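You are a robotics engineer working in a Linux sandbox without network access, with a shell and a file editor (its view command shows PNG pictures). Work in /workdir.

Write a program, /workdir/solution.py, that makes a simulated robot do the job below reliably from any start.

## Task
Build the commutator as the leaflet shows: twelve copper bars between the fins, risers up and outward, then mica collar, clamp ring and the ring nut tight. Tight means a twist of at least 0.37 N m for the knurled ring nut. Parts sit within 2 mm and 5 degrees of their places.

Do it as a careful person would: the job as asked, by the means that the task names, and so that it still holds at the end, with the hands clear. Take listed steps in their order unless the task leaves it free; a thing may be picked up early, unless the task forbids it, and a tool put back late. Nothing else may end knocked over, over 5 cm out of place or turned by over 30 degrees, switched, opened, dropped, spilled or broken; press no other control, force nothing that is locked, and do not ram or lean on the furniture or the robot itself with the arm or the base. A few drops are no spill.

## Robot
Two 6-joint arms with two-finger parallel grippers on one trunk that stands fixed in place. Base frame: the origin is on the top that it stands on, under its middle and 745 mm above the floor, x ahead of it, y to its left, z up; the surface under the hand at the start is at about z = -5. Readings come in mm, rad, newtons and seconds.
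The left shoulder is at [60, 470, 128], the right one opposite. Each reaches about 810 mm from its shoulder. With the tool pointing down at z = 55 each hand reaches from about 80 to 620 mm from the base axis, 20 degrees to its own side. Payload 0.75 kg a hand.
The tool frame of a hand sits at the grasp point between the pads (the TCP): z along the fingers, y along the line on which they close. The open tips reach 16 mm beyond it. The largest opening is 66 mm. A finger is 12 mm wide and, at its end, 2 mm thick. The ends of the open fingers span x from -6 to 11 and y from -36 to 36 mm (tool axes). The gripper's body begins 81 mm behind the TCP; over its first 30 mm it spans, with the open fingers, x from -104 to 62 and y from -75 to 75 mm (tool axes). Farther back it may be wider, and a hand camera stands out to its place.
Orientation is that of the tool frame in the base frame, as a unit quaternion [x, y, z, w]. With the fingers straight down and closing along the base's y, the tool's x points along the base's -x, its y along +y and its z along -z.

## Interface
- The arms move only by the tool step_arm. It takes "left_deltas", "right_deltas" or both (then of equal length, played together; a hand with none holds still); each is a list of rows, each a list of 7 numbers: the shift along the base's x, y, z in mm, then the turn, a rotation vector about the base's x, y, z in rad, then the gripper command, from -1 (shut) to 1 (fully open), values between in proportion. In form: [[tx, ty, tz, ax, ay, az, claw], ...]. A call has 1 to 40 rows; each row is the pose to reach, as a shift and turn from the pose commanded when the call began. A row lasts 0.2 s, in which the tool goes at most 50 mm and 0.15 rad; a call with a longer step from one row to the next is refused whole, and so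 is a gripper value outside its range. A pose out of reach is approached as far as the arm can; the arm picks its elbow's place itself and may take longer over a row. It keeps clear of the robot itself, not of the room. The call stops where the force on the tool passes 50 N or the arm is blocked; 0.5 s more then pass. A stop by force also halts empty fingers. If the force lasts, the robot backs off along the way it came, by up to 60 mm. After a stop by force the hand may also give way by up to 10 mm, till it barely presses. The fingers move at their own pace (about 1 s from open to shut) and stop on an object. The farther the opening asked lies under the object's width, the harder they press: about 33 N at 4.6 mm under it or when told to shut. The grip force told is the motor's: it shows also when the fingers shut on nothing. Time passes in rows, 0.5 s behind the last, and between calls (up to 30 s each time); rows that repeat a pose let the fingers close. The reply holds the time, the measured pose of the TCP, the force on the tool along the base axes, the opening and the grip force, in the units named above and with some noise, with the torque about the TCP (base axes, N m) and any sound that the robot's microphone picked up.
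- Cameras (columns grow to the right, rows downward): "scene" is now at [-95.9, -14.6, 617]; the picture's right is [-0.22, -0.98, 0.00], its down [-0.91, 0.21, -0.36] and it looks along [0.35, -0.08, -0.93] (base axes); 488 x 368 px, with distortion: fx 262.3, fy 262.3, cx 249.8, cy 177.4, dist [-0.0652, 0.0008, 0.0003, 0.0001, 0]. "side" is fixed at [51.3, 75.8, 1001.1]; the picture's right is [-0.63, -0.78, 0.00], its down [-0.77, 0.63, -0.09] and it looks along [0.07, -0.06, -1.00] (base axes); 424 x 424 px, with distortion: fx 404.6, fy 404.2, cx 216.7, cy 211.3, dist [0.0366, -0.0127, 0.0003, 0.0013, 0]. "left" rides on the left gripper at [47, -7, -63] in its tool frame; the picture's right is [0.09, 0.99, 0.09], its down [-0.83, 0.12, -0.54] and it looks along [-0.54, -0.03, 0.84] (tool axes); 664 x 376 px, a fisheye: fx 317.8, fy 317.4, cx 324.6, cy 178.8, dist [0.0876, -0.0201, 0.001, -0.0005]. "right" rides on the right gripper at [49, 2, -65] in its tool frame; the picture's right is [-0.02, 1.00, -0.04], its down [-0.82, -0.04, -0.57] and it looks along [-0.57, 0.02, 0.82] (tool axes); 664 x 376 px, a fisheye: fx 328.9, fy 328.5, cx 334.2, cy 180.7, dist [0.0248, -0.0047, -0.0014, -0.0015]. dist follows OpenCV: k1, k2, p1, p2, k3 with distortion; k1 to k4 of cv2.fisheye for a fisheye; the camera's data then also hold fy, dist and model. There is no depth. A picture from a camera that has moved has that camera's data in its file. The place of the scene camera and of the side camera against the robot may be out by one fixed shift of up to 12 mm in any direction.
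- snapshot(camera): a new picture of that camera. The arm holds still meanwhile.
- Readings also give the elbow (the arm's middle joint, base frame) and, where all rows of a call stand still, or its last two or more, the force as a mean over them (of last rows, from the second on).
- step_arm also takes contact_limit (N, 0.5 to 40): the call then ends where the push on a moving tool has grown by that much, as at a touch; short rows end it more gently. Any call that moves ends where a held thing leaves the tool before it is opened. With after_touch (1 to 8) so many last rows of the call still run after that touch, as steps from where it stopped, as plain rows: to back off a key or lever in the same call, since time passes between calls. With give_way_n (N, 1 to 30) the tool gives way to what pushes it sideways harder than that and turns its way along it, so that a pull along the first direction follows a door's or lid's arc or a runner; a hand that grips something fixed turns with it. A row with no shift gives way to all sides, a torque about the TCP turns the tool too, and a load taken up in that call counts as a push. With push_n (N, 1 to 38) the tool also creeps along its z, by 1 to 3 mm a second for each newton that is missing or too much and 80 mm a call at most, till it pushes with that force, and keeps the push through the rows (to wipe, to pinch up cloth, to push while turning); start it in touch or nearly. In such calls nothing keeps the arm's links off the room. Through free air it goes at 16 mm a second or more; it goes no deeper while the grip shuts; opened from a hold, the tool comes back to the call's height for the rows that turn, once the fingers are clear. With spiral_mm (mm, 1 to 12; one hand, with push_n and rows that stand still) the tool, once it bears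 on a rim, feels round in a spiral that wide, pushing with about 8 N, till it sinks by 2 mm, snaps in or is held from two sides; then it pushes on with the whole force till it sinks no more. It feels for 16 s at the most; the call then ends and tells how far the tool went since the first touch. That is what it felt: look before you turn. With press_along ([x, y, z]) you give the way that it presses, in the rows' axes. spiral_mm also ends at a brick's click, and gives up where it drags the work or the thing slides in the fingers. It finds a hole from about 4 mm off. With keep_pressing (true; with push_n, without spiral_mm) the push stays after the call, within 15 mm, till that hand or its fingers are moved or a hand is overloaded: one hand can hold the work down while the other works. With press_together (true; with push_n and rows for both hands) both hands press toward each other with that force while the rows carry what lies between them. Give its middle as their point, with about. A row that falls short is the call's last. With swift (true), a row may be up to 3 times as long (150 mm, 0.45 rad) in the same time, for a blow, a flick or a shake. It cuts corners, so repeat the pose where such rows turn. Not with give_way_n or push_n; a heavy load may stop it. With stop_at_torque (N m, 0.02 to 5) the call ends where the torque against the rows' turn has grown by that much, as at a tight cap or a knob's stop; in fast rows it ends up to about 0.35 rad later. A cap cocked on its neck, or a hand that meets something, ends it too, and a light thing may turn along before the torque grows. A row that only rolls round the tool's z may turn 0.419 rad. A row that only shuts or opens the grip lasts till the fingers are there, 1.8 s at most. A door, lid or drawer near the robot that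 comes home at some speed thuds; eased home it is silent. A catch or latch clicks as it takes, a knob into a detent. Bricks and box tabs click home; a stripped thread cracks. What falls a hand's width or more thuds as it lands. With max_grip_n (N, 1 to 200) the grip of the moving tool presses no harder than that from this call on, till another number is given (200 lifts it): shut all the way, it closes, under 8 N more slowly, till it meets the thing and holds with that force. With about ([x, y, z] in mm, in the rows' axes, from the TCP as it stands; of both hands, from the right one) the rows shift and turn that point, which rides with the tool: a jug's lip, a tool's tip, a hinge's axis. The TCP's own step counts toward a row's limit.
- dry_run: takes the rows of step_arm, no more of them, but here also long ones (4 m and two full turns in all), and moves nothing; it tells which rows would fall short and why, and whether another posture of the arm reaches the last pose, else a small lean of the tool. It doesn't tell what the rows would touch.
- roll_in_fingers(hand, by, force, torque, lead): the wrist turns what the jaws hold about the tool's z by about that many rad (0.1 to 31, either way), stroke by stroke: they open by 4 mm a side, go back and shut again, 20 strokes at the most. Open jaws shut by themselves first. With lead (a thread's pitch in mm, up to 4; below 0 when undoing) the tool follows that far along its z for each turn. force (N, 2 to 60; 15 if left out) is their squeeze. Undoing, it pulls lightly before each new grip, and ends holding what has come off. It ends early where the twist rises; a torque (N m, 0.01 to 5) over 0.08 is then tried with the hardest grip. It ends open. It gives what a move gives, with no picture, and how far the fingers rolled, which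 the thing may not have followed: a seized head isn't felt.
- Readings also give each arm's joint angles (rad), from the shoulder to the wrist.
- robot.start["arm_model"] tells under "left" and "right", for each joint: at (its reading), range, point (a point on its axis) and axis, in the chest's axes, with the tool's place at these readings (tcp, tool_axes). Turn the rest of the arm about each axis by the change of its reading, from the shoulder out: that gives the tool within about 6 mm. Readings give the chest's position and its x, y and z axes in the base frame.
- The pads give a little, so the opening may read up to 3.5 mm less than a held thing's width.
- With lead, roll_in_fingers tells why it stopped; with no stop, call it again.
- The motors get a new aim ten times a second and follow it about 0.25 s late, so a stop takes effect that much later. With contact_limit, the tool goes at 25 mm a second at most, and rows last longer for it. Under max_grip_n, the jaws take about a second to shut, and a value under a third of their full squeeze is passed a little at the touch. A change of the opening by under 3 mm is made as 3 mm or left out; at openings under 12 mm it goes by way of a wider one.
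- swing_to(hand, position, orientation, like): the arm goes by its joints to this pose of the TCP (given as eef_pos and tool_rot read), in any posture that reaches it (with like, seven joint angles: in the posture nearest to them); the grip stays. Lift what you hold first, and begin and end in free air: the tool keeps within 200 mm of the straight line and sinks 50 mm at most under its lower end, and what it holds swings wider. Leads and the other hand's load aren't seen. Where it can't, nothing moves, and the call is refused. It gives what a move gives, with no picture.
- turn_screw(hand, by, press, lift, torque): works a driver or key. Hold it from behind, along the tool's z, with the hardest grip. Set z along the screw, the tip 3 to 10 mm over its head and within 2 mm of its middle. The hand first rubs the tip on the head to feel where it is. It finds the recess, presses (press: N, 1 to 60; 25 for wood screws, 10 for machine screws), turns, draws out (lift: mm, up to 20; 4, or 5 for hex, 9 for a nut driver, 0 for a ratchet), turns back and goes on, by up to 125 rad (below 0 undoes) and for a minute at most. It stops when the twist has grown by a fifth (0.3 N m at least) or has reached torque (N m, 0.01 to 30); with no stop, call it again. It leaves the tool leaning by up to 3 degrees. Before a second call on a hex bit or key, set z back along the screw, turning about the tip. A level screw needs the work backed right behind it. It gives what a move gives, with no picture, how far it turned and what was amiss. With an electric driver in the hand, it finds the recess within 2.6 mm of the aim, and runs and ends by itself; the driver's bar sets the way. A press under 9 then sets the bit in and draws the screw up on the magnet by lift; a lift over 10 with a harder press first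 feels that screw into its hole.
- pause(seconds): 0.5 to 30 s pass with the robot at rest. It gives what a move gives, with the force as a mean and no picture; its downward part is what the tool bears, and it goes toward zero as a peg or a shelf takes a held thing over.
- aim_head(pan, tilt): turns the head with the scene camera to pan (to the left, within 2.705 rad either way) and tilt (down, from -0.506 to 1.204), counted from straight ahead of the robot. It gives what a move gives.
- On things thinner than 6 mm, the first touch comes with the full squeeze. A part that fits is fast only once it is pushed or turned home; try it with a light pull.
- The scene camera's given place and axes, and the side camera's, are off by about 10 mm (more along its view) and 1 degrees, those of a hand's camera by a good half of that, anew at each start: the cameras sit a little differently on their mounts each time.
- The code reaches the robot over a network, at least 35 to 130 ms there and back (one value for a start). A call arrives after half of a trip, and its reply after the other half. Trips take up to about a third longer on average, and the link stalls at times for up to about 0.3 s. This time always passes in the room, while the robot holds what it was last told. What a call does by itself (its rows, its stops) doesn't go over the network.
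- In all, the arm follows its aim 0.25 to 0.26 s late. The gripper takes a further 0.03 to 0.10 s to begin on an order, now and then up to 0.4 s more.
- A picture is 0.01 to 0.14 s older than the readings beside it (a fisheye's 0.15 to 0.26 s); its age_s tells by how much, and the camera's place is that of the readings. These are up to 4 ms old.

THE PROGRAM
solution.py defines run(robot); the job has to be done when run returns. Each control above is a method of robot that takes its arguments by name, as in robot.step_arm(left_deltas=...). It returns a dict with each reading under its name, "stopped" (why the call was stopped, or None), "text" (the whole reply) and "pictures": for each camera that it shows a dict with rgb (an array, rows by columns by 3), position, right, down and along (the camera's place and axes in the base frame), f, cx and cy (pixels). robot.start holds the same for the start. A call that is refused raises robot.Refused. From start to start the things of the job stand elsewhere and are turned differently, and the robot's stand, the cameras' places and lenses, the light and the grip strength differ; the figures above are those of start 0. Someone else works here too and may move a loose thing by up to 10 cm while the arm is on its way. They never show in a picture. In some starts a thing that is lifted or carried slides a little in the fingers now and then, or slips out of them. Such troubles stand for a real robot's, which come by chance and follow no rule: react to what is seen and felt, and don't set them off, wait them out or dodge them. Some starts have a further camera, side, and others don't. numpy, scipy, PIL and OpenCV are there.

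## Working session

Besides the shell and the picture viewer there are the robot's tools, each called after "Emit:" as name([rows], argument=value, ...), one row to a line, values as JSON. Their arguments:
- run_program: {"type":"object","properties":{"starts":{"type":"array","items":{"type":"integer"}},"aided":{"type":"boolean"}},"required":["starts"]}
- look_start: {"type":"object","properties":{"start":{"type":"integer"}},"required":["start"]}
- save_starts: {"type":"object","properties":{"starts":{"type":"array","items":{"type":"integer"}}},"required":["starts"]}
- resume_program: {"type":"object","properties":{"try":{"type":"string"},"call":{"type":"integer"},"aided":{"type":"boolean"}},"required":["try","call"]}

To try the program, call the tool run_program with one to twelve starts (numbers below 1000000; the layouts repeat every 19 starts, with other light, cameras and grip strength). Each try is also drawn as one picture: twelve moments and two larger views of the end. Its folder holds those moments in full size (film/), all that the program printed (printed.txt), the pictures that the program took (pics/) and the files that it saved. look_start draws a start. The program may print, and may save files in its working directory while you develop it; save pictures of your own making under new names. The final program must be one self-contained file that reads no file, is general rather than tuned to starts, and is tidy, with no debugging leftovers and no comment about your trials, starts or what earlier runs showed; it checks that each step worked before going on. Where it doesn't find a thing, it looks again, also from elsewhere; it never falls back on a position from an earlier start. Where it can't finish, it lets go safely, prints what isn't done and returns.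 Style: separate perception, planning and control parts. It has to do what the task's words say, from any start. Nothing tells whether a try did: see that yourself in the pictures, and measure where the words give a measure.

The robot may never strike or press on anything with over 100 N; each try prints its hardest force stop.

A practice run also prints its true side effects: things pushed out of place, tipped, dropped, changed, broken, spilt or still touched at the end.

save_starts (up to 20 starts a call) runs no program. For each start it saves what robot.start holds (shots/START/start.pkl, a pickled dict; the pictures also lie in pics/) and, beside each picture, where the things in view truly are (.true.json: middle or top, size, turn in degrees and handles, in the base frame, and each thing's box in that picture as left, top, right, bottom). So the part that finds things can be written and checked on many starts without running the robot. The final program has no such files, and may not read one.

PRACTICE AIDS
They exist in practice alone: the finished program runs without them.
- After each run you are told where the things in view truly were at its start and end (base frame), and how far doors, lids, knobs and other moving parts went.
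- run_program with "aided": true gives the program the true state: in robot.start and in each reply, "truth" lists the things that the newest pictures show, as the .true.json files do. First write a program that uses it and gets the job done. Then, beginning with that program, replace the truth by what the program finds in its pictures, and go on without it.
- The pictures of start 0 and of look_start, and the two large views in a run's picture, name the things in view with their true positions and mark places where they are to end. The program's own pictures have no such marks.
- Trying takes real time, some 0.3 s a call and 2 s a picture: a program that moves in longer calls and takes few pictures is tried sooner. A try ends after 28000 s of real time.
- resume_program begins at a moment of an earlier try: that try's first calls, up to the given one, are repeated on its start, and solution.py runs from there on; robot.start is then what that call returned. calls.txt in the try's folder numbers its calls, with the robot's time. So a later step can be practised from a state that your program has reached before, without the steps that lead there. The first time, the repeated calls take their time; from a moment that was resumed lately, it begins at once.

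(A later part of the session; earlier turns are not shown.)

```bash
cd /workdir && wc -l src/*.py && cat src/f_calibration.py && cat src/l_hands.py
```

```text
   94 src/a_geometry.py
  106 src/b_shapes.py
  202 src/c_parts.py
  212 src/d_fit.py
  124 src/e_look.py
   75 src/f_calibration.py
  187 src/g_scene.py
   83 src/h_arm_model.py
  253 src/i_plan.py
  153 src/k_control.py
  210 src/l_hands.py
  212 src/m_builder.py
 1911 total
# ======================================================================================
# Perception: where the hands and their cameras truly are
# ======================================================================================


class Calibration:
    """Joint offsets, camera mounts, the hub's place and the parts' size, from all views of the fixed hub."""

    def __init__(self, arms):
        self.arms = arms
        self.hub, self.scale = None, 1.0
        self.fingers = {}
        self.sightings = []

    def see_fingers(self, arm, view):
        """Finds how the camera sits on the hand; tells whether the view shows the fingers."""
        doubt = np.array([9, 9, 9, 0.012, 0.012, 0.012])
        fit = locate(view, Fingers.shape(arm.gap), inverse(view.given) @ arm.reading, doubt)
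        self.fingers[arm] = fit.frame, root_of(fit.information + np.diag(doubt ** -2), [0.1] * 3 + [0.002] * 3)
        arm.mount = inverse(fit.frame)
        return fit.score > Fit.SOUND

    def spot_hub(self, looks):
        """Searches the looks for the hub; tells whether it was found."""
        tiles = grid((X, 240, Look.TILE), (Y, 300, Look.TILE), (Z, 12, 12)) + [270, 0, 17]
        turned, candidates = Hub.turned_parts(), []
        for look in looks:
            in_view = tiles[look.shows(tiles[:, None] + turned.points[::20], 0.7)]
            candidates += [(*best, look) for best in distinct(look.scan(turned, [np.eye(4)], in_view), 30)[:1]]
        fits = [look.find(Hub.shape(), place, [7, 7, 7, 0.07, 0.07, 0.4])
                for _, place, look in sorted(candidates, key=lambda candidate: -candidate[0])[:4]]
        fits = [fit for fit in fits if fit.score > Fit.SOUND]
        if fits:
            self.hub = upright(max(fits, key=lambda fit: fit.score).place)
            for look in sorted(looks, key=lambda look: look.distance(self.hub[:3, 3])):
                self.see_hub(look, 16)
        return bool(self.sightings)

    def see_hub(self, look, doubt):
        """Takes in one more view of the hub; tells whether the look shows it."""
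        shape = Hub.shape().scaled(self.scale)
        if not look.shows(apply(self.hub, shape.points)[None], 0.5)[0]:
            return False
        fit = look.find(shape, self.hub, [doubt] * 3 + [doubt / 200] * 3)
        if fit.score > Fit.SOUND:
            nominal = pose(fit.frame[:3, :3], fit.frame[:3, 3] / self.scale)
            self.sightings.append((look.arm, look.joints, nominal, root_of(fit.information, [0.3] * 3 + [0.002] * 3)))
            self.solve()
        return fit.score > Fit.SOUND

    def unpacked(self, values):
        states = {arm: (values[5 + 12 * k:11 + 12 * k], values[11 + 12 * k:17 + 12 * k]) for k, arm in enumerate(self.arms)}
        return shift(*values[:3]) @ turn(Z, values[3]), values[4], states

    def misfits(self, values):
        hub, scale, states = self.unpacked(values)
        terms = [[(scale - 1) / 0.03]]
        for arm, (offsets, twist) in states.items():
            terms += [offsets / (1.5 * DEG), self.fingers[arm][1] @ twist]
        for arm, joints, nominal, weights in self.sightings:
            offsets, twist = states[arm]
            expected = stepped(self.fingers[arm][0], twist) @ inverse(arm.linkage.forward(joints + offsets)) @ hub
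            seen = pose(nominal[:3, :3], nominal[:3, 3] * scale)
            terms.append(weights @ difference(inverse(seen) @ expected, np.eye(4)))
        return np.concatenate(terms)

    def solve(self):
        values = np.r_[self.hub[:3, 3], heading(self.hub), self.scale,
                       np.ravel([np.r_[arm.offsets, np.zeros(6)] for arm in self.arms])]
        values = least_squares(self.misfits, values, loss="soft_l1", f_scale=3, x_scale="jac", ftol=1e-4).x
        self.hub, self.scale, states = self.unpacked(values)
        for arm, (offsets, twist) in states.items():
            arm.offsets, arm.mount = offsets, inverse(stepped(self.fingers[arm][0], twist))


class Hands:
    """Moves one arm at a time, and takes, hands over and lets go of parts."""

    WEIGHTS = {Bar: 1.1, Collar: 0.3, ClampRing: 2.7, Nut: 1.2}

    def __init__(self, robot):
        self.arms = [Arm(robot, side) for side in ("left", "right")]
        self.planner = Planner(self.arms, robot.start["pictures"]["scene"]["position"])
        self.scene = self.held = None

    def in_turn(self):
        return sorted(self.arms, key=lambda arm: arm is not self.arm)

    def look(self):
        return Look(self.arm.picture(), self.arm)

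    def travel(self, goal, hang=40.0, radius=50.0):
        obstacles = self.scene.obstacles() if self.scene else np.zeros((0, 4))
        self.arm.move(*self.planner.route(self.arm.tool, goal, obstacles, hang, radius))

    def park(self, but=None):
        for arm in self.in_turn():
            parking = self.planner.parking(arm)
            if arm is not but and length(difference(parking, arm.tool)) > 20:
                self.arm = arm
                self.travel(parking)

    def use(self, arm):
        self.park(but=arm)
        self.arm = arm

    def sight(self, part, doubt, tilt):
        """Looks at a part again before the fingers come close to it."""
        kind, things = part.kind, self.scene.things(part)
        if self.held:
            things = [(Fingers.solid(self.held.arm.gap), part.place @ self.held.grip)]
        spin = 0.02 * doubt if kind is Bar else 0.001
        fit = self.look().find(self.scene.resting[kind], part.place, [doubt] * 3 + [tilt, tilt, spin], things)
        if fit.score < Fit.FAINT:
            self.forget(part, f"a {kind.NAME} is not where it was seen")
        part.place = fit.place

    def forget(self, part, reason):
        """Gives up on a part until it has been found anew."""
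        if part in self.scene.loose:
            self.scene.loose.remove(part)
            self.scene.lost = part.middle
        raise Trouble(reason)

    def grasp(self, plan, doubt=6.0, tilt=0.025):
        arm, part, name = self.arm, plan.part, plan.part.kind.NAME
        arm.opening = 36 if part.kind is Bar else Fingers.OPEN
        self.travel(plan.pick @ shift(z=-2 * doubt - (23 if part.kind is Bar else 48)))
        self.sight(part, doubt, tilt)
        arm.opening = plan.opening
        arm.settle(plan.pick @ shift(z=-16))
        self.sight(part, 2, tilt)
        if arm.move(plan.pick, step=20, touching=True)[:3] @ plan.pick[:3, 2] > 5:
            self.forget(part, f"something keeps the fingers from a {name}")
        arm.settle(plan.pick, tries=2)
        arm.grip(0)
        if abs(arm.gap - plan.width) > 4:
            self.forget(part, f"the grip missed a {name}")
        plan.close_at(arm.tool)
        self.held, arm.load = plan, self.WEIGHTS[part.kind]

    def take(self, plan):
        self.use(plan.arm)
        self.planner.note(plan)
        self.grasp(plan)
        self.scene.loose.remove(plan.part)
        self.arm.move(shift(z=22) @ self.arm.tool, step=8)

    def release(self, spare):
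        """Stops pressing, opens the fingers by so much and draws them back."""
        arm = self.arm
        if self.held and self.held.arm is arm:
            self.held = None
        arm.load = 0.0
        arm.relax()
        arm.grip(min(arm.gap + spare, Fingers.OPEN))
        arm.move(arm.tool @ shift(z=-22), step=8)

    def see_held(self):
        """Sees how the part lies in the fingers, where it may have slid or swung. Returns the look."""
        plan, look = self.held, self.look()
        kind, pads = plan.part.kind, shift(*Fingers.PAD)
        doubt = [1.5, 3, 3, 0.08, 0.03, 0.03] if kind is Bar else [3, 3, 3, 0.06, 0.06, 0.001]
        for angle in (0, -10, 10, -20, 20):
            expected = look.tool @ pads @ turn(Y, angle * DEG) @ inverse(plan.grip @ pads)
            fit = look.find(self.scene.shapes[kind], expected, doubt)
            if fit.score > Fit.SOUND:
                plan.grip = inverse(fit.place) @ look.tool
                break
        return look

    def carry(self, place):
        """Brings the held part to a pose, high enough for it to turn over on the way."""
        self.travel(place @ self.held.grip, 85, 70)

    def hand_over(self):
        """Lets the other hand take the held part in its usual grip."""
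        giver, taking = self.arm, self.planner.handover(self.scene, self.held)
        self.carry(taking.part.place)
        giver.settle(taking.part.place @ self.held.grip, within=3)
        taking.part.place = giver.tool @ inverse(self.held.grip)
        self.arm = taking.arm
        self.grasp(taking, 10, 0.08)
        self.arm = giver
        self.release(12)
        giver.move(giver.tool @ shift(z=-60))
        self.use(taking.arm)

    def set_down(self):
        arm, plan = self.arm, self.held
        place = self.planner.clearing(self.scene, plan)
        self.carry(shift(z=20) @ place)
        self.see_held()
        arm.settle(shift(z=12) @ place @ plan.grip)
        arm.move(shift(z=-7) @ place @ plan.grip, step=3, touching=True)
        part = Part(plan.part.kind, pose(place[:3, :3], (arm.tool @ inverse(plan.grip))[:3, 3]))
        self.release(12)
        self.scene.loose.append(part)

    def free(self):
        """After a setback: draws back an empty hand, and sets down what is still held."""
        if self.held and self.held.arm.gap < Arm.EMPTY:
            self.scene.lost = self.scene.landing(self.held.arm.tool[:2, 3])
            self.held.arm.load, self.held = 0.0, None
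        if not self.held or self.held.arm is not self.arm:
            self.release(8)
        if self.held:
            self.use(self.held.arm)
            self.set_down()


class Scout:
    """Takes the hands' cameras round to find things."""

    def __init__(self, hands):
        self.hands, self.planner = hands, hands.planner
        self.surveys = itertools.count()

    def visit(self, arm, poses):
        self.hands.use(arm)
        looks = []
        for lookout in poses:
            self.hands.travel(lookout)
            if arm.opening < Fingers.OPEN:
                arm.grip(Fingers.OPEN)
            looks.append(self.hands.look())
        return looks

    def survey(self):
        count = next(self.surveys)
        return [look for arm in self.hands.in_turn() for look in self.visit(arm, self.planner.survey(arm, count))]

    def find_fingers(self, arm, calibration):
        for yaw in (0, -60, 60):
            arm.move(self.planner.parking(arm) @ turn(Z, yaw * DEG))
            if calibration.see_fingers(arm, View(arm.picture())):
                return
        raise Trouble(f"the {arm.side} camera does not show its fingers")

    def explore(self):
        """Finds the hub, calibrates both hands on it, and returns the scene with the parts."""
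        calibration = Calibration(self.hands.arms)
        for arm in self.hands.arms:
            arm.opening = Fingers.OPEN
            self.find_fingers(arm, calibration)
        looks = self.survey()
        if not calibration.spot_hub(looks):
            raise Trouble("the hub is not to be seen")
        for arm in self.hands.in_turn():
            views = self.visit(arm, self.planner.hub_views(arm, calibration.hub))
            if not sum(calibration.see_hub(look, 10) for look in views):
                raise Trouble(f"the {arm.side} camera does not show the hub")
        scene = Scene(calibration.hub, calibration.scale)
        scene.search(looks)
        return scene

    def examine(self, scene, kind, points):
        """Looks closely round each point that is within reach, and yields what is most like the part there."""
        for point in points:
            arm = self.planner.nearest(point)
            views = self.planner.close_views(arm, point, scene)
            if len(views) > 1 and self.planner.between_bases(point[None]):
                looks = self.visit(arm, views)
                closer = [spot for spot in scene.suspects(kind, looks, point) if length(spot - point) < 35]
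                yield from (scene.identify(kind, looks, spot) for spot in closer[:1] + [point])

    def seek(self, scene, kind):
        """Finds a missing part: first among all that stands upright, then wherever something like it shows."""
        near = Part(kind, scene.seats(kind)[0]).middle if scene.lost is None else scene.lost
        looks = self.survey()
        scene.search(looks)
        scene.loose = [part for part in scene.loose if part.kind is not kind or length(part.middle - near) > 20]
        scene.lost = None
        if scene.lacks(kind):
            points, best = scene.suspects(kind, looks, near), Part(kind, None, 0.0)
            for part in itertools.islice(self.examine(scene, kind, points[:3] + [near] + points[3:]), 14):
                best = max(best, part, key=lambda candidate: candidate.score)
                if best.score > Fit.SURE:
                    break
            if best.score < Fit.SOUND:
                raise Trouble(f"a {kind.NAME} is not to be found")
            scene.add(best)
```

```bash
cd /workdir && cat src/m_builder.py && cat src/k_control.py
```

```text
class Builder:
    """Runs the job step by step, and checks each step."""

    STEPS, SETBACKS, REPEATS = 70, 16, 4
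    TIGHT, AMPLY_TIGHT = 0.42, 0.56

    def __init__(self, robot):
        self.hands = Hands(robot)
        self.scout = Scout(self.hands)
        self.drags = [0.2]
        self.tight = False

    @property
    def arm(self):
        return self.hands.arm

    @property
    def scene(self):
        return self.hands.scene

    # ------------------------------------------------------------------------------ fitting a part

    def as_seen(self, look, seat, kind, place):
        """The seat as this look shows the hub, past a part at place."""
        scene = self.scene
        hub = look.find(scene.shapes[Hub], scene.hub, [2, 2, 2, 0.01, 0.01, 0.01],
                        scene.things()[1:] + [(scene.shapes[kind], place)])
        return hub.place @ inverse(scene.hub) @ seat if hub.score > Fit.SOUND and hub.sight > 60 else seat

    def insert_bar(self, plan):
        """Lowers the bar a little outside its slot, wedges it in between the fins and pushes it down."""
        arm, tip = self.arm, turn(Y, DEG)
        above = plan.seat @ shift(8, 0, Bar.HEIGHT * self.scene.scale + 9)
        self.hands.travel(above @ plan.grip, plan.grip[2, 3] + 9, Bar.RADIUS + 8)
        for _ in range(3):
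            look = self.hands.see_held()
            seat = self.as_seen(look, plan.seat, Bar, look.tool @ inverse(plan.grip))
            arm.settle(seat @ shift(8, 0, 41) @ plan.grip, within=1.2)
            if arm.move(seat @ shift(8, 0, 20) @ tip @ plan.grip, step=6, touching=True)[2] > -5:
                arm.move(seat @ shift(-3, 0, 20) @ tip @ plan.grip, step=4, touching=True)
                arm.move(seat @ shift(-2, 0, 9) @ tip @ plan.grip, seat @ shift(z=-4) @ plan.grip, step=4, touching=True)
                if (inverse(seat) @ arm.tool @ inverse(plan.grip))[2, 3] < 1.5:
                    return self.hands.release(8)
            arm.move(shift(z=20) @ arm.tool, above @ plan.grip, step=8)
        raise Trouble("a bar does not go into its slot")

    def slip_on(self, plan):
        """Lowers a round part over the shaft as far as it goes."""
        arm, kind, k = self.arm, plan.part.kind, self.scene.scale
        top = k * (Hub.SHAFT_TOP - kind.SEAT)
        bottom = top - 10 * k if kind is Nut else 0
        self.hands.travel(plan.seat @ shift(z=top + 15) @ plan.grip, plan.grip[2, 3] + 15, kind.RADIUS + 15)
        for _ in range(3):
            arm.settle(plan.seat @ shift(z=top + 8) @ plan.grip)
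            self.hands.see_held()
            arm.settle(plan.seat @ shift(z=top + 4) @ plan.grip, within=1.0, tries=5)
            if all(arm.move(plan.seat @ shift(z=z) @ plan.grip, step=4, touching=True)[2] > -short
                   for z, short in ((top - 8, 6.5), ((top + bottom) / 2 - 6, 6.5), (bottom - 4, 8.5))):
                return self.hands.release(12)
        raise Trouble(f"the {kind.NAME} does not go over the shaft")

    def inspect(self, plan):
        """Counts a part as fitted once a look shows it in its seat."""
        scene, kind = self.scene, plan.part.kind
        scene.lost = Part(kind, plan.seat).middle
        self.arm.opening = 50 if kind is Bar else Fingers.OPEN
        for height, yaw in ((55, 0), (75, 40)):
            view = shift(z=height) @ plan.seat @ plan.grip
            self.arm.move(view @ turn(Z, -yaw * DEG * np.sign(self.arm.joints[5])), step=20)
            look = self.hands.look()
            seat = self.as_seen(look, plan.seat, kind, plan.seat)
            fit = look.find(scene.shapes[kind], seat @ shift(z=6 * (kind is Nut)),
                            [2, 2, 4, 0.03, 0.03, 0.03 if kind is Bar else 0.001], scene.things())
            if fit.score > Fit.SOUND and Part(kind, fit.place).sits_on(seat):
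                scene.fitted.append(Part(kind, plan.seat))
                scene.lost = None
                return
        raise Trouble(f"a {kind.NAME} is not in its seat")

    def fit(self, kind):
        """Fits one more part of this kind, or stands up one that has fallen over."""
        plan = self.hands.planner.choose(self.scene, kind, self.arm)
        if plan.cost >= Planner.IMPOSSIBLE:
            self.hands.forget(plan.part, f"a {kind.NAME} is out of reach")
        self.hands.take(plan)
        if plan.seat is None:
            if plan.from_below:
                self.hands.hand_over()
            self.hands.set_down()
        else:
            (self.insert_bar if kind is Bar else self.slip_on)(plan)
            self.inspect(plan)

    # ------------------------------------------------------------------------------ the nut

    def over_nut(self, height, wind):
        """Opens the hand over the nut with the wrist wound back. Returns the nut's height and the pose to grip it."""
        scene, seat = self.scene, self.scene.fitted[-1].place
        grip = pinch(0, Nut.HEIGHT * scene.scale - 2, 0, 0)
        grip = turn(Z, self.arm.joints_for(seat @ grip)[5] + wind) @ grip
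        self.arm.opening = width(Nut, scene.scale) + 13
        for above in (16, 40):
            self.hands.travel(seat @ shift(z=height + above) @ grip, hang=0)
            fit = self.hands.look().find(scene.shapes[Nut], seat @ shift(z=height), [2, 2, 3, 0.03, 0.03, 0.001],
                                         scene.things()[:1])
            if fit.score > Fit.FAINT:
                return fit.place[2, 3] - seat[2, 3], pose(seat[:3, :3], fit.place[:3, 3]) @ grip
        scene.lost = scene.fitted.pop().middle
        raise Trouble("the ring nut is not on the shaft")

    def twist(self):
        """The torque on the wrist beyond that of turning the nut freely."""
        return self.arm.torque[2] - np.median(self.drags)

    def run_down(self, step):
        """Turns the nut until the wrist can go no farther or the twist rises. Tells whether it rose."""
        arm, angle = self.arm, Arm.ROLL - 0.3 - self.arm.joints[5]
        legs = int(angle / step / (Arm.ROWS - 3)) + 1
        try:
            for _ in range(legs):
                arm.roll(angle / legs, Nut.PITCH, step, stop_at_torque=0.35)
                if self.twist() > 0.15:
                    return True
                self.drags.append(arm.torque[2])
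        except Trouble:
            return arm.gap > Arm.EMPTY
        return False

    def wring(self):
        """Turns the nut on by degrees unless the pads slip. Returns the most twist that two readings in a row show."""
        twists = [-1.0]
        while len(twists) < 14 and min(twists[-2:]) < self.AMPLY_TIGHT and twists[-1] > max(twists) - 0.1:
            self.arm.roll(DEG, Nut.PITCH)
            twists.append(self.twist())
        return max(map(min, twists, twists[1:]))

    def tighten(self):
        over = shift(z=70) @ self.scene.fitted[-1].place @ DOWN
        arm = self.hands.planner.nearest(over[:3, 3])
        self.hands.use(arm)
        self.hands.travel(over @ turn(Z, -arm.joints_for(over)[5]))
        height = 6.0
        for count in range(10):
            height, grip = self.over_nut(height, Arm.ROLL - count % 3 * 10 * DEG)
            arm.settle(grip, within=1.2, tries=4)
            arm.grip(0)
            arm.relax()
            on_nut = -4 < arm.gap - width(Nut, self.scene.scale) < 1
            tight = on_nut and self.run_down(0.1 if height > 3 else 0.05) and self.wring() > self.TIGHT
            arm.grip(min(arm.gap + 13, Fingers.OPEN))
            if tight:
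                break
        else:
            raise Trouble("the fingers cannot get the ring nut tight")
        if self.over_nut(height, -arm.joints[5])[0] > 3:
            raise Trouble("the ring nut is tight above its seat")
        self.tight = True

    # ------------------------------------------------------------------------------ the whole job

    def step(self):
        if self.scene is None:
            self.hands.scene = self.scout.explore()
        kind = next(filter(self.scene.seats, KINDS), None)
        if kind is None:
            self.tighten()
        elif self.scene.lost is not None or not self.scene.parts(kind):
            self.scout.seek(self.scene, kind)
        else:
            self.fit(kind)

    def build(self):
        """Works until the job is done or setbacks keep coming; returns what stood in the way if it is not done."""
        setbacks, steps = [], iter(range(self.STEPS))
        while True:
            try:
                if setbacks:
                    self.hands.free()
                for _ in steps:
                    self.step()
                    if self.tight:
                        return None
                return "the work makes no headway"
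            except Trouble as trouble:
                setbacks.append(str(trouble))
                if len(setbacks) > self.SETBACKS or setbacks.count(setbacks[-1]) > self.REPEATS:
                    return setbacks[-1]

    def leave(self):
        """Lets go of everything and takes both hands clear of the work."""
        for _ in range(3):
            with contextlib.suppress(Trouble):
                self.hands.free()
                return self.hands.park()

    def undone(self):
        if self.scene is None:
            return "no part is fitted"
        missing = [f"{len(self.scene.seats(kind))} x {kind.NAME} not fitted" for kind in KINDS if self.scene.seats(kind)]
        return ", ".join(missing + ["ring nut not made tight in its seat"])


def run(robot):
    builder = Builder(robot)
    try:
        obstacle = builder.build()
    finally:
        builder.leave()
    if obstacle:
        print(f"Not done: {builder.undone()} ({obstacle}).")
    else:
        print("Done: twelve bars, the collar and the clamp ring are fitted, and the ring nut is tight.")
# ======================================================================================
# Control
# ======================================================================================


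class Trouble(Exception):
    """A step did not work."""


class Lag:
    """Learns how far beyond its goal a soft arm must be aimed, for friction, its weight and its load.

    The gains: an offset of the aim (6), each joint's friction (6), the shoulder's friction under
    weight (1), the weight that each joint is short of bearing (6), and the share of the load (1).
    """

    COMPLIANCE = np.array([1.3, 0.5, 0.33, 1.5, 1.4, 4.0]) * DEG
    SCATTER = np.array([0.55] * 3 + [0.13 * DEG] * 3)
    DRIFT = np.r_[[0.7] * 3, [0.12 * DEG] * 3, np.zeros(14)]

    def __init__(self, linkage):
        self.linkage = linkage
        self.gains = np.r_[np.zeros(6), np.array([0.25, 0.35, 0.45, 0.12, 0.22, 0.35, 0.8]) * DEG, np.full(6, 5.0), 1]
        self.doubt = np.diag(np.r_[np.zeros(6), np.full(6, 0.1 * DEG), 0.3 * DEG, np.full(6, 1.5), 0.25] ** 2)
        self.restart()

    def restart(self):
        self.gains[:6] = self.doubt[:6] = self.doubt[:, :6] = 0
        self.doubt += np.diag((4 * self.DRIFT) ** 2)

    def effects(self, joints, directions, load):
        """The tool's pose, its Jacobian, and its twist for a unit of each gain."""
        tool, points, axes = self.linkage.chain(joints)
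        jacobian = np.c_[np.cross(axes, tool[:3, 3] - points), axes].T
        levers = np.cross(axes, apply(tool, 0.6 * self.linkage.wrist) - points)[:, 2] / 1000
        offset = np.eye(6)
        offset[3:, 3:] = tool[:3, :3]
        friction, sag = jacobian * directions, jacobian * self.COMPLIANCE
        return tool, jacobian, np.c_[offset, friction, friction[:, 1] * abs(levers[1]), sag * levers,
                                     sag @ jacobian[2] * load / 1000]

    def aim(self, joints, directions, load):
        tool, _, effects = self.effects(joints, directions, load)
        return moved(tool, effects @ self.gains)

    def learn(self, joints, directions, load, reached):
        tool, jacobian, effects = self.effects(joints, directions, load)
        idle = jacobian * (1 - np.abs(directions)) * 0.5 * DEG
        spread = self.doubt @ effects.T
        gain = spread @ np.linalg.inv(effects @ spread + np.diag(self.SCATTER ** 2) + idle @ idle.T)
        self.gains += gain @ difference(tool, reached)
        doubt = self.doubt - gain @ spread.T
        self.doubt = (doubt + doubt.T) / 2

    def travel(self, angle):
        self.doubt += np.diag(self.DRIFT ** 2) * (0.05 + min(angle, 2))


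class Arm:
    """Moves one arm to true poses: the readings corrected by the joints' calibrated offsets."""

    ROWS = 22
    ROLL = 2.6
    EMPTY = 4.0
    SINKING_STEP, HELD_UP = 12.0, 12.0

    def __init__(self, robot, side):
        self.robot, self.side = robot, side
        chest = pose(np.transpose(robot.start["chest axes"]), robot.start["chest position"])
        self.linkage = Linkage(robot.start["arm_model"][side], chest)
        self.outward = np.sign(self.linkage.shoulder[1])
        self.lag = Lag(self.linkage)
        self.offsets, self.mount = np.zeros(6), None
        self.load = 0.0
        self.read(robot.start)
        self.opening = self.gap
        self.command = self.lag.aim(self.joints, np.zeros(6), self.load)

    def read(self, reply):
        self.reading = pose(Rotation.from_quat(reply[self.side + "_tool_rot"]).as_matrix(), reply[self.side + "_eef_pos"])
        self.joints = self.linkage.solve(self.reading)
        self.gap = reply[self.side + "_finger_gap"]
        self.torque = np.array(reply[self.side + "_torque"])

    @property
    def tool(self):
        return self.linkage.forward(self.joints + self.offsets)

    def joints_for(self, tool):
        return self.linkage.solve(tool) - self.offsets

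    def play(self, aims, **options):
        """Sends the aims as rows; raises Trouble where the robot stops short of them."""
        claw = float(np.clip(2 * self.opening / Fingers.OPEN - 1, -1, 1))
        for part in np.array_split(np.array(aims), (len(aims) - 1) // self.ROWS + 1):
            rows = [difference(aim, self.command).tolist() + [claw] for aim in part]
            try:
                reply = self.robot.step_arm(**{self.side + "_deltas": rows}, **options)
            except self.robot.Refused as refusal:
                raise Trouble(refusal) from refusal
            self.read(reply)
            if reply["stopped"] or "out of reach" in reply["text"]:
                self.lag.restart()
                self.command = self.lag.aim(self.joints, np.zeros(6), self.load)
                raise Trouble(reply["stopped"] or "a pose is out of reach")
            self.command = part[-1]
            if self.load and self.gap < self.EMPTY:
                raise Trouble("a part has slipped out of the fingers")

    def move(self, *goals, step=40.0, touching=False):
        """Goes through the goals in straight lines. Returns the twist that is left to the last one."""
        path = [self.joints]
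        for start, goal in zip((self.tool, *goals), goals):
            sinking = goal[2, 3] < start[2, 3] - 10
            path += self.linkage.line(path[-1], self.joints_for(goal), min(step, self.SINKING_STEP) if sinking else step, 0.12)
        directions = np.clip(np.diff(path, axis=0) / (0.03 * DEG), -1, 1)
        aims = [self.lag.aim(joints, way, self.load) for joints, way in zip(path[1:], directions)]
        self.play(aims + aims[-1:] * 2)
        self.lag.travel(length(path[-1] - path[0]))
        left = difference(goals[-1], self.tool)
        if not touching:
            if length(left[:3]) > self.HELD_UP:
                raise Trouble(f"something holds up the {self.side} hand")
            self.lag.learn(path[-1], directions[-1], self.load, self.reading)
        return left

    def settle(self, goal, within=1.5, tries=3):
        """Moves through free air until the tool has come to rest close to the goal."""
        for _ in range(tries):
            left = difference(goal, self.tool)
            if length(left[:3]) > within or length(left[3:]) > within * DEG:
                self.move(goal, step=20)

    def relax(self):
        """Stops pushing on what the hand touches."""
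        self.play([self.lag.aim(self.joints, np.zeros(6), self.load)] * 2)

    def roll(self, angle, pitch, step=0.04, **options):
        """Turns what the pads hold about its axis, following its thread."""
        count = int(abs(angle) / step) + 1
        pads = self.command @ shift(*Fingers.PAD)
        aims = [pads @ turn(Z, part) @ shift(*Z * pitch * part / (2 * np.pi) - Fingers.PAD)
                for part in angle * np.arange(1, count + 1) / count]
        self.play(aims + aims[-1:] * 2, **options)

    def picture(self):
        return self.robot.snapshot(camera=self.side)["pictures"][self.side]

    def grip(self, opening):
        self.opening = opening
        self.play([self.command] * 6)
```

```bash
cd /workdir && cat src/d_fit.py src/e_look.py && sed -n '/class Fingers/,/^class [A-Z]/p' src/c_parts.py
```

```text
# ======================================================================================
# Perception: pictures, and fitting shapes to them
# ======================================================================================


class View:
    """One picture with its lens. Poses of things are given in the camera's frame."""

    BINS = 8
    LEVELS = 4000

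    def __init__(self, picture):
        self.focal = np.array([picture["f"], picture.get("fy", picture["f"])])
        self.centre = np.array([picture["cx"], picture["cy"]])
        self.dist = np.asarray(picture.get("dist", np.zeros(5)), float)
        self.fisheye = picture.get("model") == "fisheye"
        axes = Rotation.from_matrix(np.c_[picture["right"], picture["down"], picture["along"]])
        self.given = pose(axes.as_matrix(), picture["position"])
        rgb = cv2.GaussianBlur(np.asarray(picture["rgb"], np.float32), (0, 0), 0.7)
        self.size = np.array(rgb.shape[1::-1])
        self.tones = np.int16(self.LEVELS * np.log(rgb + 0.5 * np.median(rgb[::4, ::4]) + 10))
        self.clear = np.ones(rgb.shape[:2], np.uint8)
        self._edge_maps = None

    def project(self, points):
        radial = np.maximum(np.hypot(points[:, 0], points[:, 1]), 1e-9)
        angle = np.arctan2(radial, points[:, 2])
        k = self.dist
        if self.fisheye:
            a2 = np.minimum(angle, 1.3) ** 2
            stretch = angle * (1 + a2 * (k[0] + a2 * (k[1] + a2 * (k[2] + a2 * k[3]))))
        else:
            r2 = np.tan(np.minimum(angle, 1.0)) ** 2
            stretch = np.tan(np.minimum(angle, 1.4)) * (1 + r2 * (k[0] + r2 * (k[1] + r2 * k[4])))
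        return points[:, :2] * (stretch / radial)[:, None] * self.focal + self.centre

    def rays(self, pixels):
        flat = ((np.asarray(pixels, float) - self.centre) / self.focal).reshape(-1, 1, 2)
        undistort = cv2.fisheye.undistortPoints if self.fisheye else cv2.undistortPoints
        flat = undistort(flat, np.eye(3), self.dist).reshape(-1, 2)
        return unit(np.c_[flat, np.ones(len(flat))])

    def inside(self, pixels, border=3):
        return np.all((pixels > border) & (pixels < self.size - 1 - border), axis=-1)

    @staticmethod
    def sample(image, pixels):
        pixels = np.asarray(pixels, np.float32)
        return cv2.remap(image, pixels[..., 0], pixels[..., 1], cv2.INTER_LINEAR,
                         borderMode=cv2.BORDER_REPLICATE)

    def unhidden(self, points, blockers):
        """Which points are in the picture and behind none of the (shape, pose, margin) blockers."""
        seen = self.inside(self.project(points)) & (points[:, 2] > 5)
        for shape, frame, margin in blockers:
            back = inverse(frame)
            seen[seen] = ~shape.hides(back[:3, 3], apply(back, points[seen]), margin)
        return seen

    def edges(self, shape, frame, blockers=()):
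        """Indices, points, pixels, normals and weights of the edges in sight."""
        eye = inverse(frame)[:3, 3]
        own, tangents, weights = shape.outline(eye)
        index = np.flatnonzero((weights > 0) & ~shape.hides(eye, own))
        index = index[self.unhidden(apply(frame, own[index]), blockers)]
        points = apply(frame, own[index])
        pixels = self.project(points)
        along = (self.project(points + 0.1 * tangents[index] @ frame[:3, :3].T) - pixels) / 0.1
        crowding = np.minimum(length(along) * shape.spacing / 3, 1)
        return index, points, pixels, unit(along)[:, ::-1] * [1, -1], weights[index] * crowding

    def steps(self, pixels, normals, reach):
        """Offsets and strengths of the colour steps along each normal."""
        offsets = np.arange(-reach - 1.0, reach + 1.1, 0.5)
        line = pixels[:, None] + normals[:, None] * offsets[None, :, None]
        across = (normals[:, ::-1] * [1.2, -1.2])[:, None]
        profile = sum(self.sample(self.tones, line + k * across) / self.LEVELS for k in (-1, 0, 1)) / 3
        slope = length(profile[:, 2:] - profile[:, :-2])
        before, here, after = slope[:, :-2], slope[:, 1:-1], slope[:, 2:]
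        peak = (here > before) & (here >= after)
        fine = 0.25 * (after - before) / np.maximum(2 * here - before - after, 1e-9)
        strength = np.where(peak, here ** 2 / (here ** 2 + 0.04 ** 2), 0)
        return offsets[2:-2] + np.where(peak, fine, 0), strength

    def sensitivity(self, points, normals):
        """Pixels along each normal for a mm of each point's travel along the camera's axes."""
        pixels = self.project(points)
        return np.stack([((self.project(points + 0.01 * axis) - pixels) * normals).sum(1) / 0.01
                         for axis in (X, Y, Z)], 1)

    def edge_maps(self):
        """For each direction, how clearly an edge with that normal runs through each pixel."""
        if self._edge_maps is None:
            smooth = cv2.GaussianBlur(np.float32(self.tones) / self.LEVELS, (0, 0), 0.7)
            gx, gy = (cv2.Sobel(smooth, -1, *order) / 8 for order in ((1, 0), (0, 1)))
            xx, yy, xy = (gx * gx).sum(2), (gy * gy).sum(2), (gx * gy).sum(2)
            self._edge_maps = []
            for angle in np.arange(self.BINS) * 2 * np.pi / self.BINS:
                aligned = np.maximum((xx - yy) * np.cos(angle) + 2 * xy * np.sin(angle), 0)
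                edge = (aligned / (xx + yy + 0.03 ** 2)).astype(np.float32) ** 2 * self.clear
                above_clutter = cv2.GaussianBlur(edge, (0, 0), 1.2) - 0.7 * cv2.GaussianBlur(edge, (0, 0), 5)
                self._edge_maps.append(np.int8(np.round(100 * above_clutter)))
        return self._edge_maps


class Fit:
    """A shape's pose in the camera's frame, the share of its edges that the picture bears out beyond
    chance, how much edge was in sight, and how well each of its own six directions is known.

    A thing counts as still in its place from the score FAINT on, as found from SOUND on, and from SURE on
    there is no need to search any further.
    """

    FAINT, SOUND, SURE = 0.23, 0.3, 0.38

    def __init__(self, frame, score=0.0, sight=0.0, information=None):
        self.frame, self.score, self.sight = frame, score, sight
        self.information = np.zeros((6, 6)) if information is None else information


def stepped(frame, twist):
    """The frame moved by a twist that is given in its own axes."""
    return frame @ pose(rotation(twist[3:6]), twist[:3])


def root_of(information, floor):
    """Weights for a twist whose doubt is that of a fit plus a floor."""
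    covariance = np.linalg.inv(information + 1e-6 * np.eye(6)) + np.diag(np.square(floor))
    return np.linalg.cholesky(np.linalg.inv(covariance)).T


def attraction(offsets, strength, expected, width):
    """For each edge sample, where the steps near its expected offset pull it, and how firmly."""
    pull = strength * np.exp(-0.5 * ((offsets - expected[:, None]) / width) ** 2)
    total = pull.sum(1)
    return (pull * offsets).sum(1) / np.maximum(total, 1e-9), total / (total + 0.25), pull.max(1)


def refine(view, shape, start, doubt, blockers=(), prior=None, widths=(3.0, 1.5, 0.9)):
    """Draws the shape's edges onto the picture's. doubt: how far off the prior pose may be."""
    prior = start if prior is None else prior
    stiffness = np.diag(1 / np.asarray(doubt, float) ** 2)
    fit = Fit(start)
    for width in widths:
        frame = fit.frame
        _, points, pixels, normals, weights = view.edges(shape, frame, blockers)
        if len(points) < 12:
            return Fit(start)
        offsets, strength = view.steps(pixels, normals, 9)
        along = view.sensitivity(points, normals) @ frame[:3, :3]
        jacobian = np.c_[along, np.cross(apply(inverse(frame), points), along)]
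        back = difference(inverse(frame) @ prior, np.eye(4))
        twist = np.zeros(6)
        for _ in range(10):
            target, firmness, support = attraction(offsets, strength, jacobian @ twist, width)
            weighted = jacobian.T * (weights * firmness / (2 * width) ** 2)
            twist = np.linalg.solve(weighted @ jacobian + stiffness, weighted @ target + stiffness @ back)
        support -= np.mean([attraction(offsets, strength, jacobian @ twist + aside, width)[2]
                            for aside in (-6.5, -4.5, -2.8, 2.8, 4.5, 6.5)], axis=0)
        fit = Fit(stepped(frame, twist), weights @ support / weights.sum(), weights.sum(), weighted @ jacobian)
    return fit


def grid(*spans):
    """All combinations of steps along several (direction, half extent, step) spans."""
    points = np.zeros((1, 3))
    for direction, extent, step in spans:
        count = int(extent / step)
        points = (points[:, None] + np.outer(np.arange(-count, count + 1) * step, direction)).reshape(-1, 3)
    return points


def sweep(view, shape, frame, travels, blockers=(), samples=160):
    """How well the shape's edges lie on the picture's after each of the travels."""
    _, points, pixels, normals, weights = view.edges(shape, frame, blockers)
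    if len(points) < 12:
        return np.zeros(len(travels))
    chosen = np.searchsorted(np.cumsum(weights), (np.arange(samples) + 0.5) / samples * weights.sum())
    chosen, repeats = np.unique(chosen, return_counts=True)
    points, pixels, normals = points[chosen], pixels[chosen], normals[chosen]
    bins = np.round(np.arctan2(normals[:, 1], normals[:, 0]) / np.pi * View.BINS).astype(int) % View.BINS
    rates = np.stack([view.project(points + axis / 2) - view.project(points - axis / 2) for axis in (X, Y, Z)], 1)
    places = travels.astype(np.float32) @ rates.astype(np.float32) + pixels[:, None].astype(np.float32)
    total = np.zeros(len(travels))
    for k in np.unique(bins):
        total += repeats[bins == k] @ cv2.remap(view.edge_maps()[k], places[bins == k], None, cv2.INTER_NEAREST)
    return total / samples / 100


def locate(view, shape, expected, doubt, blockers=(), keep=4):
    """Finds a shape within about twice the doubt of its expected pose."""
    distance = length(expected[:3, 3])
    ray = expected[:3, 3] / distance
    side = unit(np.cross(ray, Y))
    pixel = distance / view.focal[0]
    radius = length(shape.points[:, :2]).mean()
    spread = 2 * max(doubt[:3])
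    step = max(2 * pixel, spread / 30)
    across = grid((side, spread, step), (np.cross(ray, side), spread, step))
    candidates = []
    for spin in grid((Z, min(2 * doubt[5], np.pi), 4 * pixel / radius)):
        for depth in grid((ray, spread, 4 * pixel * distance / radius)):
            frame = shift(*depth) @ expected @ pose(rotation(spin))
            scores = sweep(view, shape, frame, across, blockers)
            strain = (((across + depth) @ expected[:3, :3] / (np.array(doubt[:3]) + 4 * pixel)) ** 2).sum(1)
            scores -= 0.002 * strain
            candidates.append((scores.max(), shift(*across[scores.argmax()]) @ frame))
    starts = [frame for _, frame in sorted(candidates, key=lambda c: -c[0])[:keep]]
    fits = [refine(view, shape, frame, doubt, blockers, expected) for frame in starts]
    return max(fits, key=lambda fit: fit.score * fit.sight / (fit.sight + 10))


# ======================================================================================
# Perception: finding things in the base frame
# ======================================================================================


class Look(View):
    """A picture from a hand's camera. Things that may stand in the way are (shape, pose) pairs."""

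    TILE, RANGE = 30.0, 420.0

    def __init__(self, picture, arm):
        super().__init__(picture)
        self.arm, self.joints, self.fingers = arm, arm.joints, Fingers.solid(arm.gap)
        pixels = np.mgrid[2:self.size[0]:4, 2:self.size[1]:4].T
        hidden = self.fingers.hides(arm.mount[:3, 3], apply(arm.mount, 500 * self.rays(pixels)), 1.0)
        self.clear = cv2.resize(np.uint8(~hidden).reshape(pixels.shape[:2]), tuple(self.size))
        tones = np.log(cv2.GaussianBlur(np.asarray(picture["rgb"], np.float32), (0, 0), 0.7) + 12)
        tints = np.diff(tones, axis=2)
        tints -= np.median(tints[self.clear > 0][::16], axis=0)
        masks = {"copper": (tints @ [-2, 1] > 0.25) & (tints[..., 0] < -0.2),
                 "amber": tints.sum(2) < -0.3, "grey": tints.sum(2) > -0.3}
        self.colours = {name: mask * self.clear for name, mask in masks.items()}

    @property
    def tool(self):
        return self.arm.linkage.forward(self.joints + self.arm.offsets)

    @property
    def camera(self):
        return self.tool @ self.arm.mount

    def blockers(self, things):
        back = inverse(self.camera)
        return [(self.fingers, inverse(self.arm.mount), 0.8)] + [(shape, back @ frame, 0.3) for shape, frame in things]

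    def find(self, shape, expected, doubt, things=(), method=locate):
        camera = self.camera
        fit = method(self, shape, inverse(camera) @ expected, doubt, self.blockers(things))
        fit.place = camera @ fit.frame
        return fit

    def share(self, mask, points):
        """For each group of points, the share that falls on a mask."""
        points = apply(inverse(self.camera), points)
        pixels = self.project(points.reshape(-1, 3)).reshape(points.shape[:-1] + (2,))
        return (self.sample(mask, pixels) * self.inside(pixels)).mean(-1)

    def distance(self, points):
        return length(points - self.camera[:3, 3])

    def shows(self, points, share):
        """For each group of points, whether it is near enough and that share of it is in clear view."""
        return (self.share(self.clear, points) > share) & (self.distance(points[:, 0]) < self.RANGE)

    def sweep(self, shape, place, travels, samples):
        back = inverse(self.camera)
        return sweep(self, shape, back @ place, travels @ back[:3, :3].T, samples=samples)

    def scan(self, shape, attitudes, tiles):
        """The best (score, pose) of the shape on each level tile, over all its attitudes."""
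        travels = grid((X, self.TILE / 2, 1.5), (Y, self.TILE / 2, 1.5))
        found = []
        for tile in tiles:
            scores = np.array([self.sweep(shape, shift(*tile) @ attitude, travels, 100) for attitude in attitudes])
            attitude, travel = np.unravel_index(scores.argmax(), scores.shape)
            found.append((scores.max(), shift(*tile + travels[travel]) @ attitudes[attitude]))
        return found

    def votes(self, colour, points, things):
        """For each point, how much of the colour shows round it beside the things, and how much could."""
        free = self.clear.copy()
        for shape, place in things:
            corners = apply(inverse(self.camera) @ place, shape.points[::3])
            if corners[:, 2].min() > 20:
                cv2.fillConvexPoly(free, cv2.convexHull(np.int32(self.project(corners))), 0)
        free = np.float32(cv2.erode(free, np.ones((5, 5))))
        masks = [cv2.GaussianBlur(mask, (0, 0), 7) for mask in (free * self.colours[colour], free)]
        batches = np.array_split(points[:, None], len(points) // 30000 + 1)
        return [np.concatenate([self.share(mask, batch) for batch in batches]) * (self.distance(points) < self.RANGE)
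                for mask in masks]


def distinct(candidates, spacing, middle=(0, 0, 0)):
    """The best of the (score, pose) candidates in each neighbourhood, best first."""
    kept = []
    for score, frame in sorted(candidates, key=lambda candidate: -candidate[0]):
        if all(length(apply(frame, middle) - apply(other, middle)) > spacing for _, other in kept):
            kept.append((score, frame))
    return kept


def all_attitudes(spins, step=15 * DEG):
    """Turns that point a shape's z every way, each with so many spins about it."""
    attitudes = []
    for tilt in np.arange(0, np.pi + step / 2, step):
        count = max(1, round(2 * np.pi * np.sin(tilt) / step))
        attitudes += [turn(Z, 2 * np.pi * i / count) @ turn(Y, tilt) @ turn(Z, 2 * np.pi * (j + i / 2) / spins)
                      for i, j in itertools.product(range(count), range(spins))]
    return attitudes


def agree(looks, shape, place, doubt, things):
    """The fit near place that suits all the looks at once, in the base frame."""
    for share in (1, 1, 0.3, 0.1):
        fits = [look.find(shape, place, share * doubt, things, refine) for look in looks]
        roots = [root_of(fit.information, [0.5] * 3 + [0.005] * 3) for fit in fits]
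        pulls = [root @ difference(inverse(place) @ fit.place, np.eye(4)) for root, fit in zip(roots, fits)]
        twist = np.linalg.lstsq(np.vstack(roots + [np.diag(1 / doubt)]), np.ravel(pulls + [np.zeros(6)]), rcond=None)[0]
        place = stepped(place, twist)
    sight = sum(fit.sight for fit in fits) + 30
    return Fit(place, sum(fit.score * fit.sight for fit in fits) / sight, sight)


def tumble(looks, shape, places, doubt, things):
    """The best fit of a shape that lies about as one of the places says."""
    travels = grid((X, 16, 2), (Y, 16, 2), (Z, 12, 4))
    found = []
    for place in places:
        scores = sum(look.sweep(shape, place, travels, 70) for look in looks)
        found.append((scores.max(), shift(*travels[scores.argmax()]) @ place))
    found = sorted(found, key=lambda candidate: -candidate[0])[:12 + len(places) // 60]
    return max((agree(looks, shape, place, doubt, things) for _, place in found), key=lambda fit: fit.score * fit.sight)


class Fingers:
    """In the tool's frame."""

    PAD = np.array([3.0, 0.0, 11.0])
    OPEN = 66.0
    BODY_RADIUS, BODY_BACK = 128.0, 81.0

    @staticmethod
    def shape(gap):
        """The edges that the hand's camera sees."""
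        s = Shape(1.2)
        for side in (-1, 1):
            far, near, outer, far_back, near_back, outer_back, recess = [
                np.array([x, side * (gap / 2 + y), z]) for x, y, z in
                ((-1.08, 0, 16), (8.79, 0, 15.9), (8.79, 1.55, 15.9), (-21.4, 5.6, -40), (16.5, 4, -24),
                 (17.5, 20.8, -28), (6.9, 4, -24))]
            s.line(far, near, outer, weight=3)
            s.line(far, far_back)
            s.line(outer, outer_back)
            if gap > 20:
                s.line(near, near_back, weight=0.5)
                s.line(far, recess, weight=0.5)
        return s

    @staticmethod
    def solid(gap):
        s = Shape()
        for side in (-1, 1):
            for sections in ((((-1.1, 8.8), (0, 1.6), 16), ((-31, 25), (8.5, 38), -68)),
                             (((-10, 18), (20, 32), -29), ((-10, 21), (20, 52), -40), ((-30, 25), (20, 70), -80))):
                s.hull([[x, side * (gap / 2 + y), z] for xs, ys, z in sections for x in xs for y in ys])
        return s

    @staticmethod
    def bulk(gap):
        """Points on the outside of the fingers, the camera and the gripper's body."""
        fingers = [np.linspace([x0, side * (gap / 2 + 2), 16], [x1, side * min(gap / 2 + 48, 75), -81], 18)
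                   for x0, x1 in ((-1, -31), (9, 25)) for side in (-1, 1)]
        camera = grid((X, 18, 18), (Y, 20, 20)) + [50, 0, -55]
        return np.vstack(fingers + [camera, grid((X, 83, 41.5), (Y, 75, 37.5)) + [-21, 0, -81]])
```

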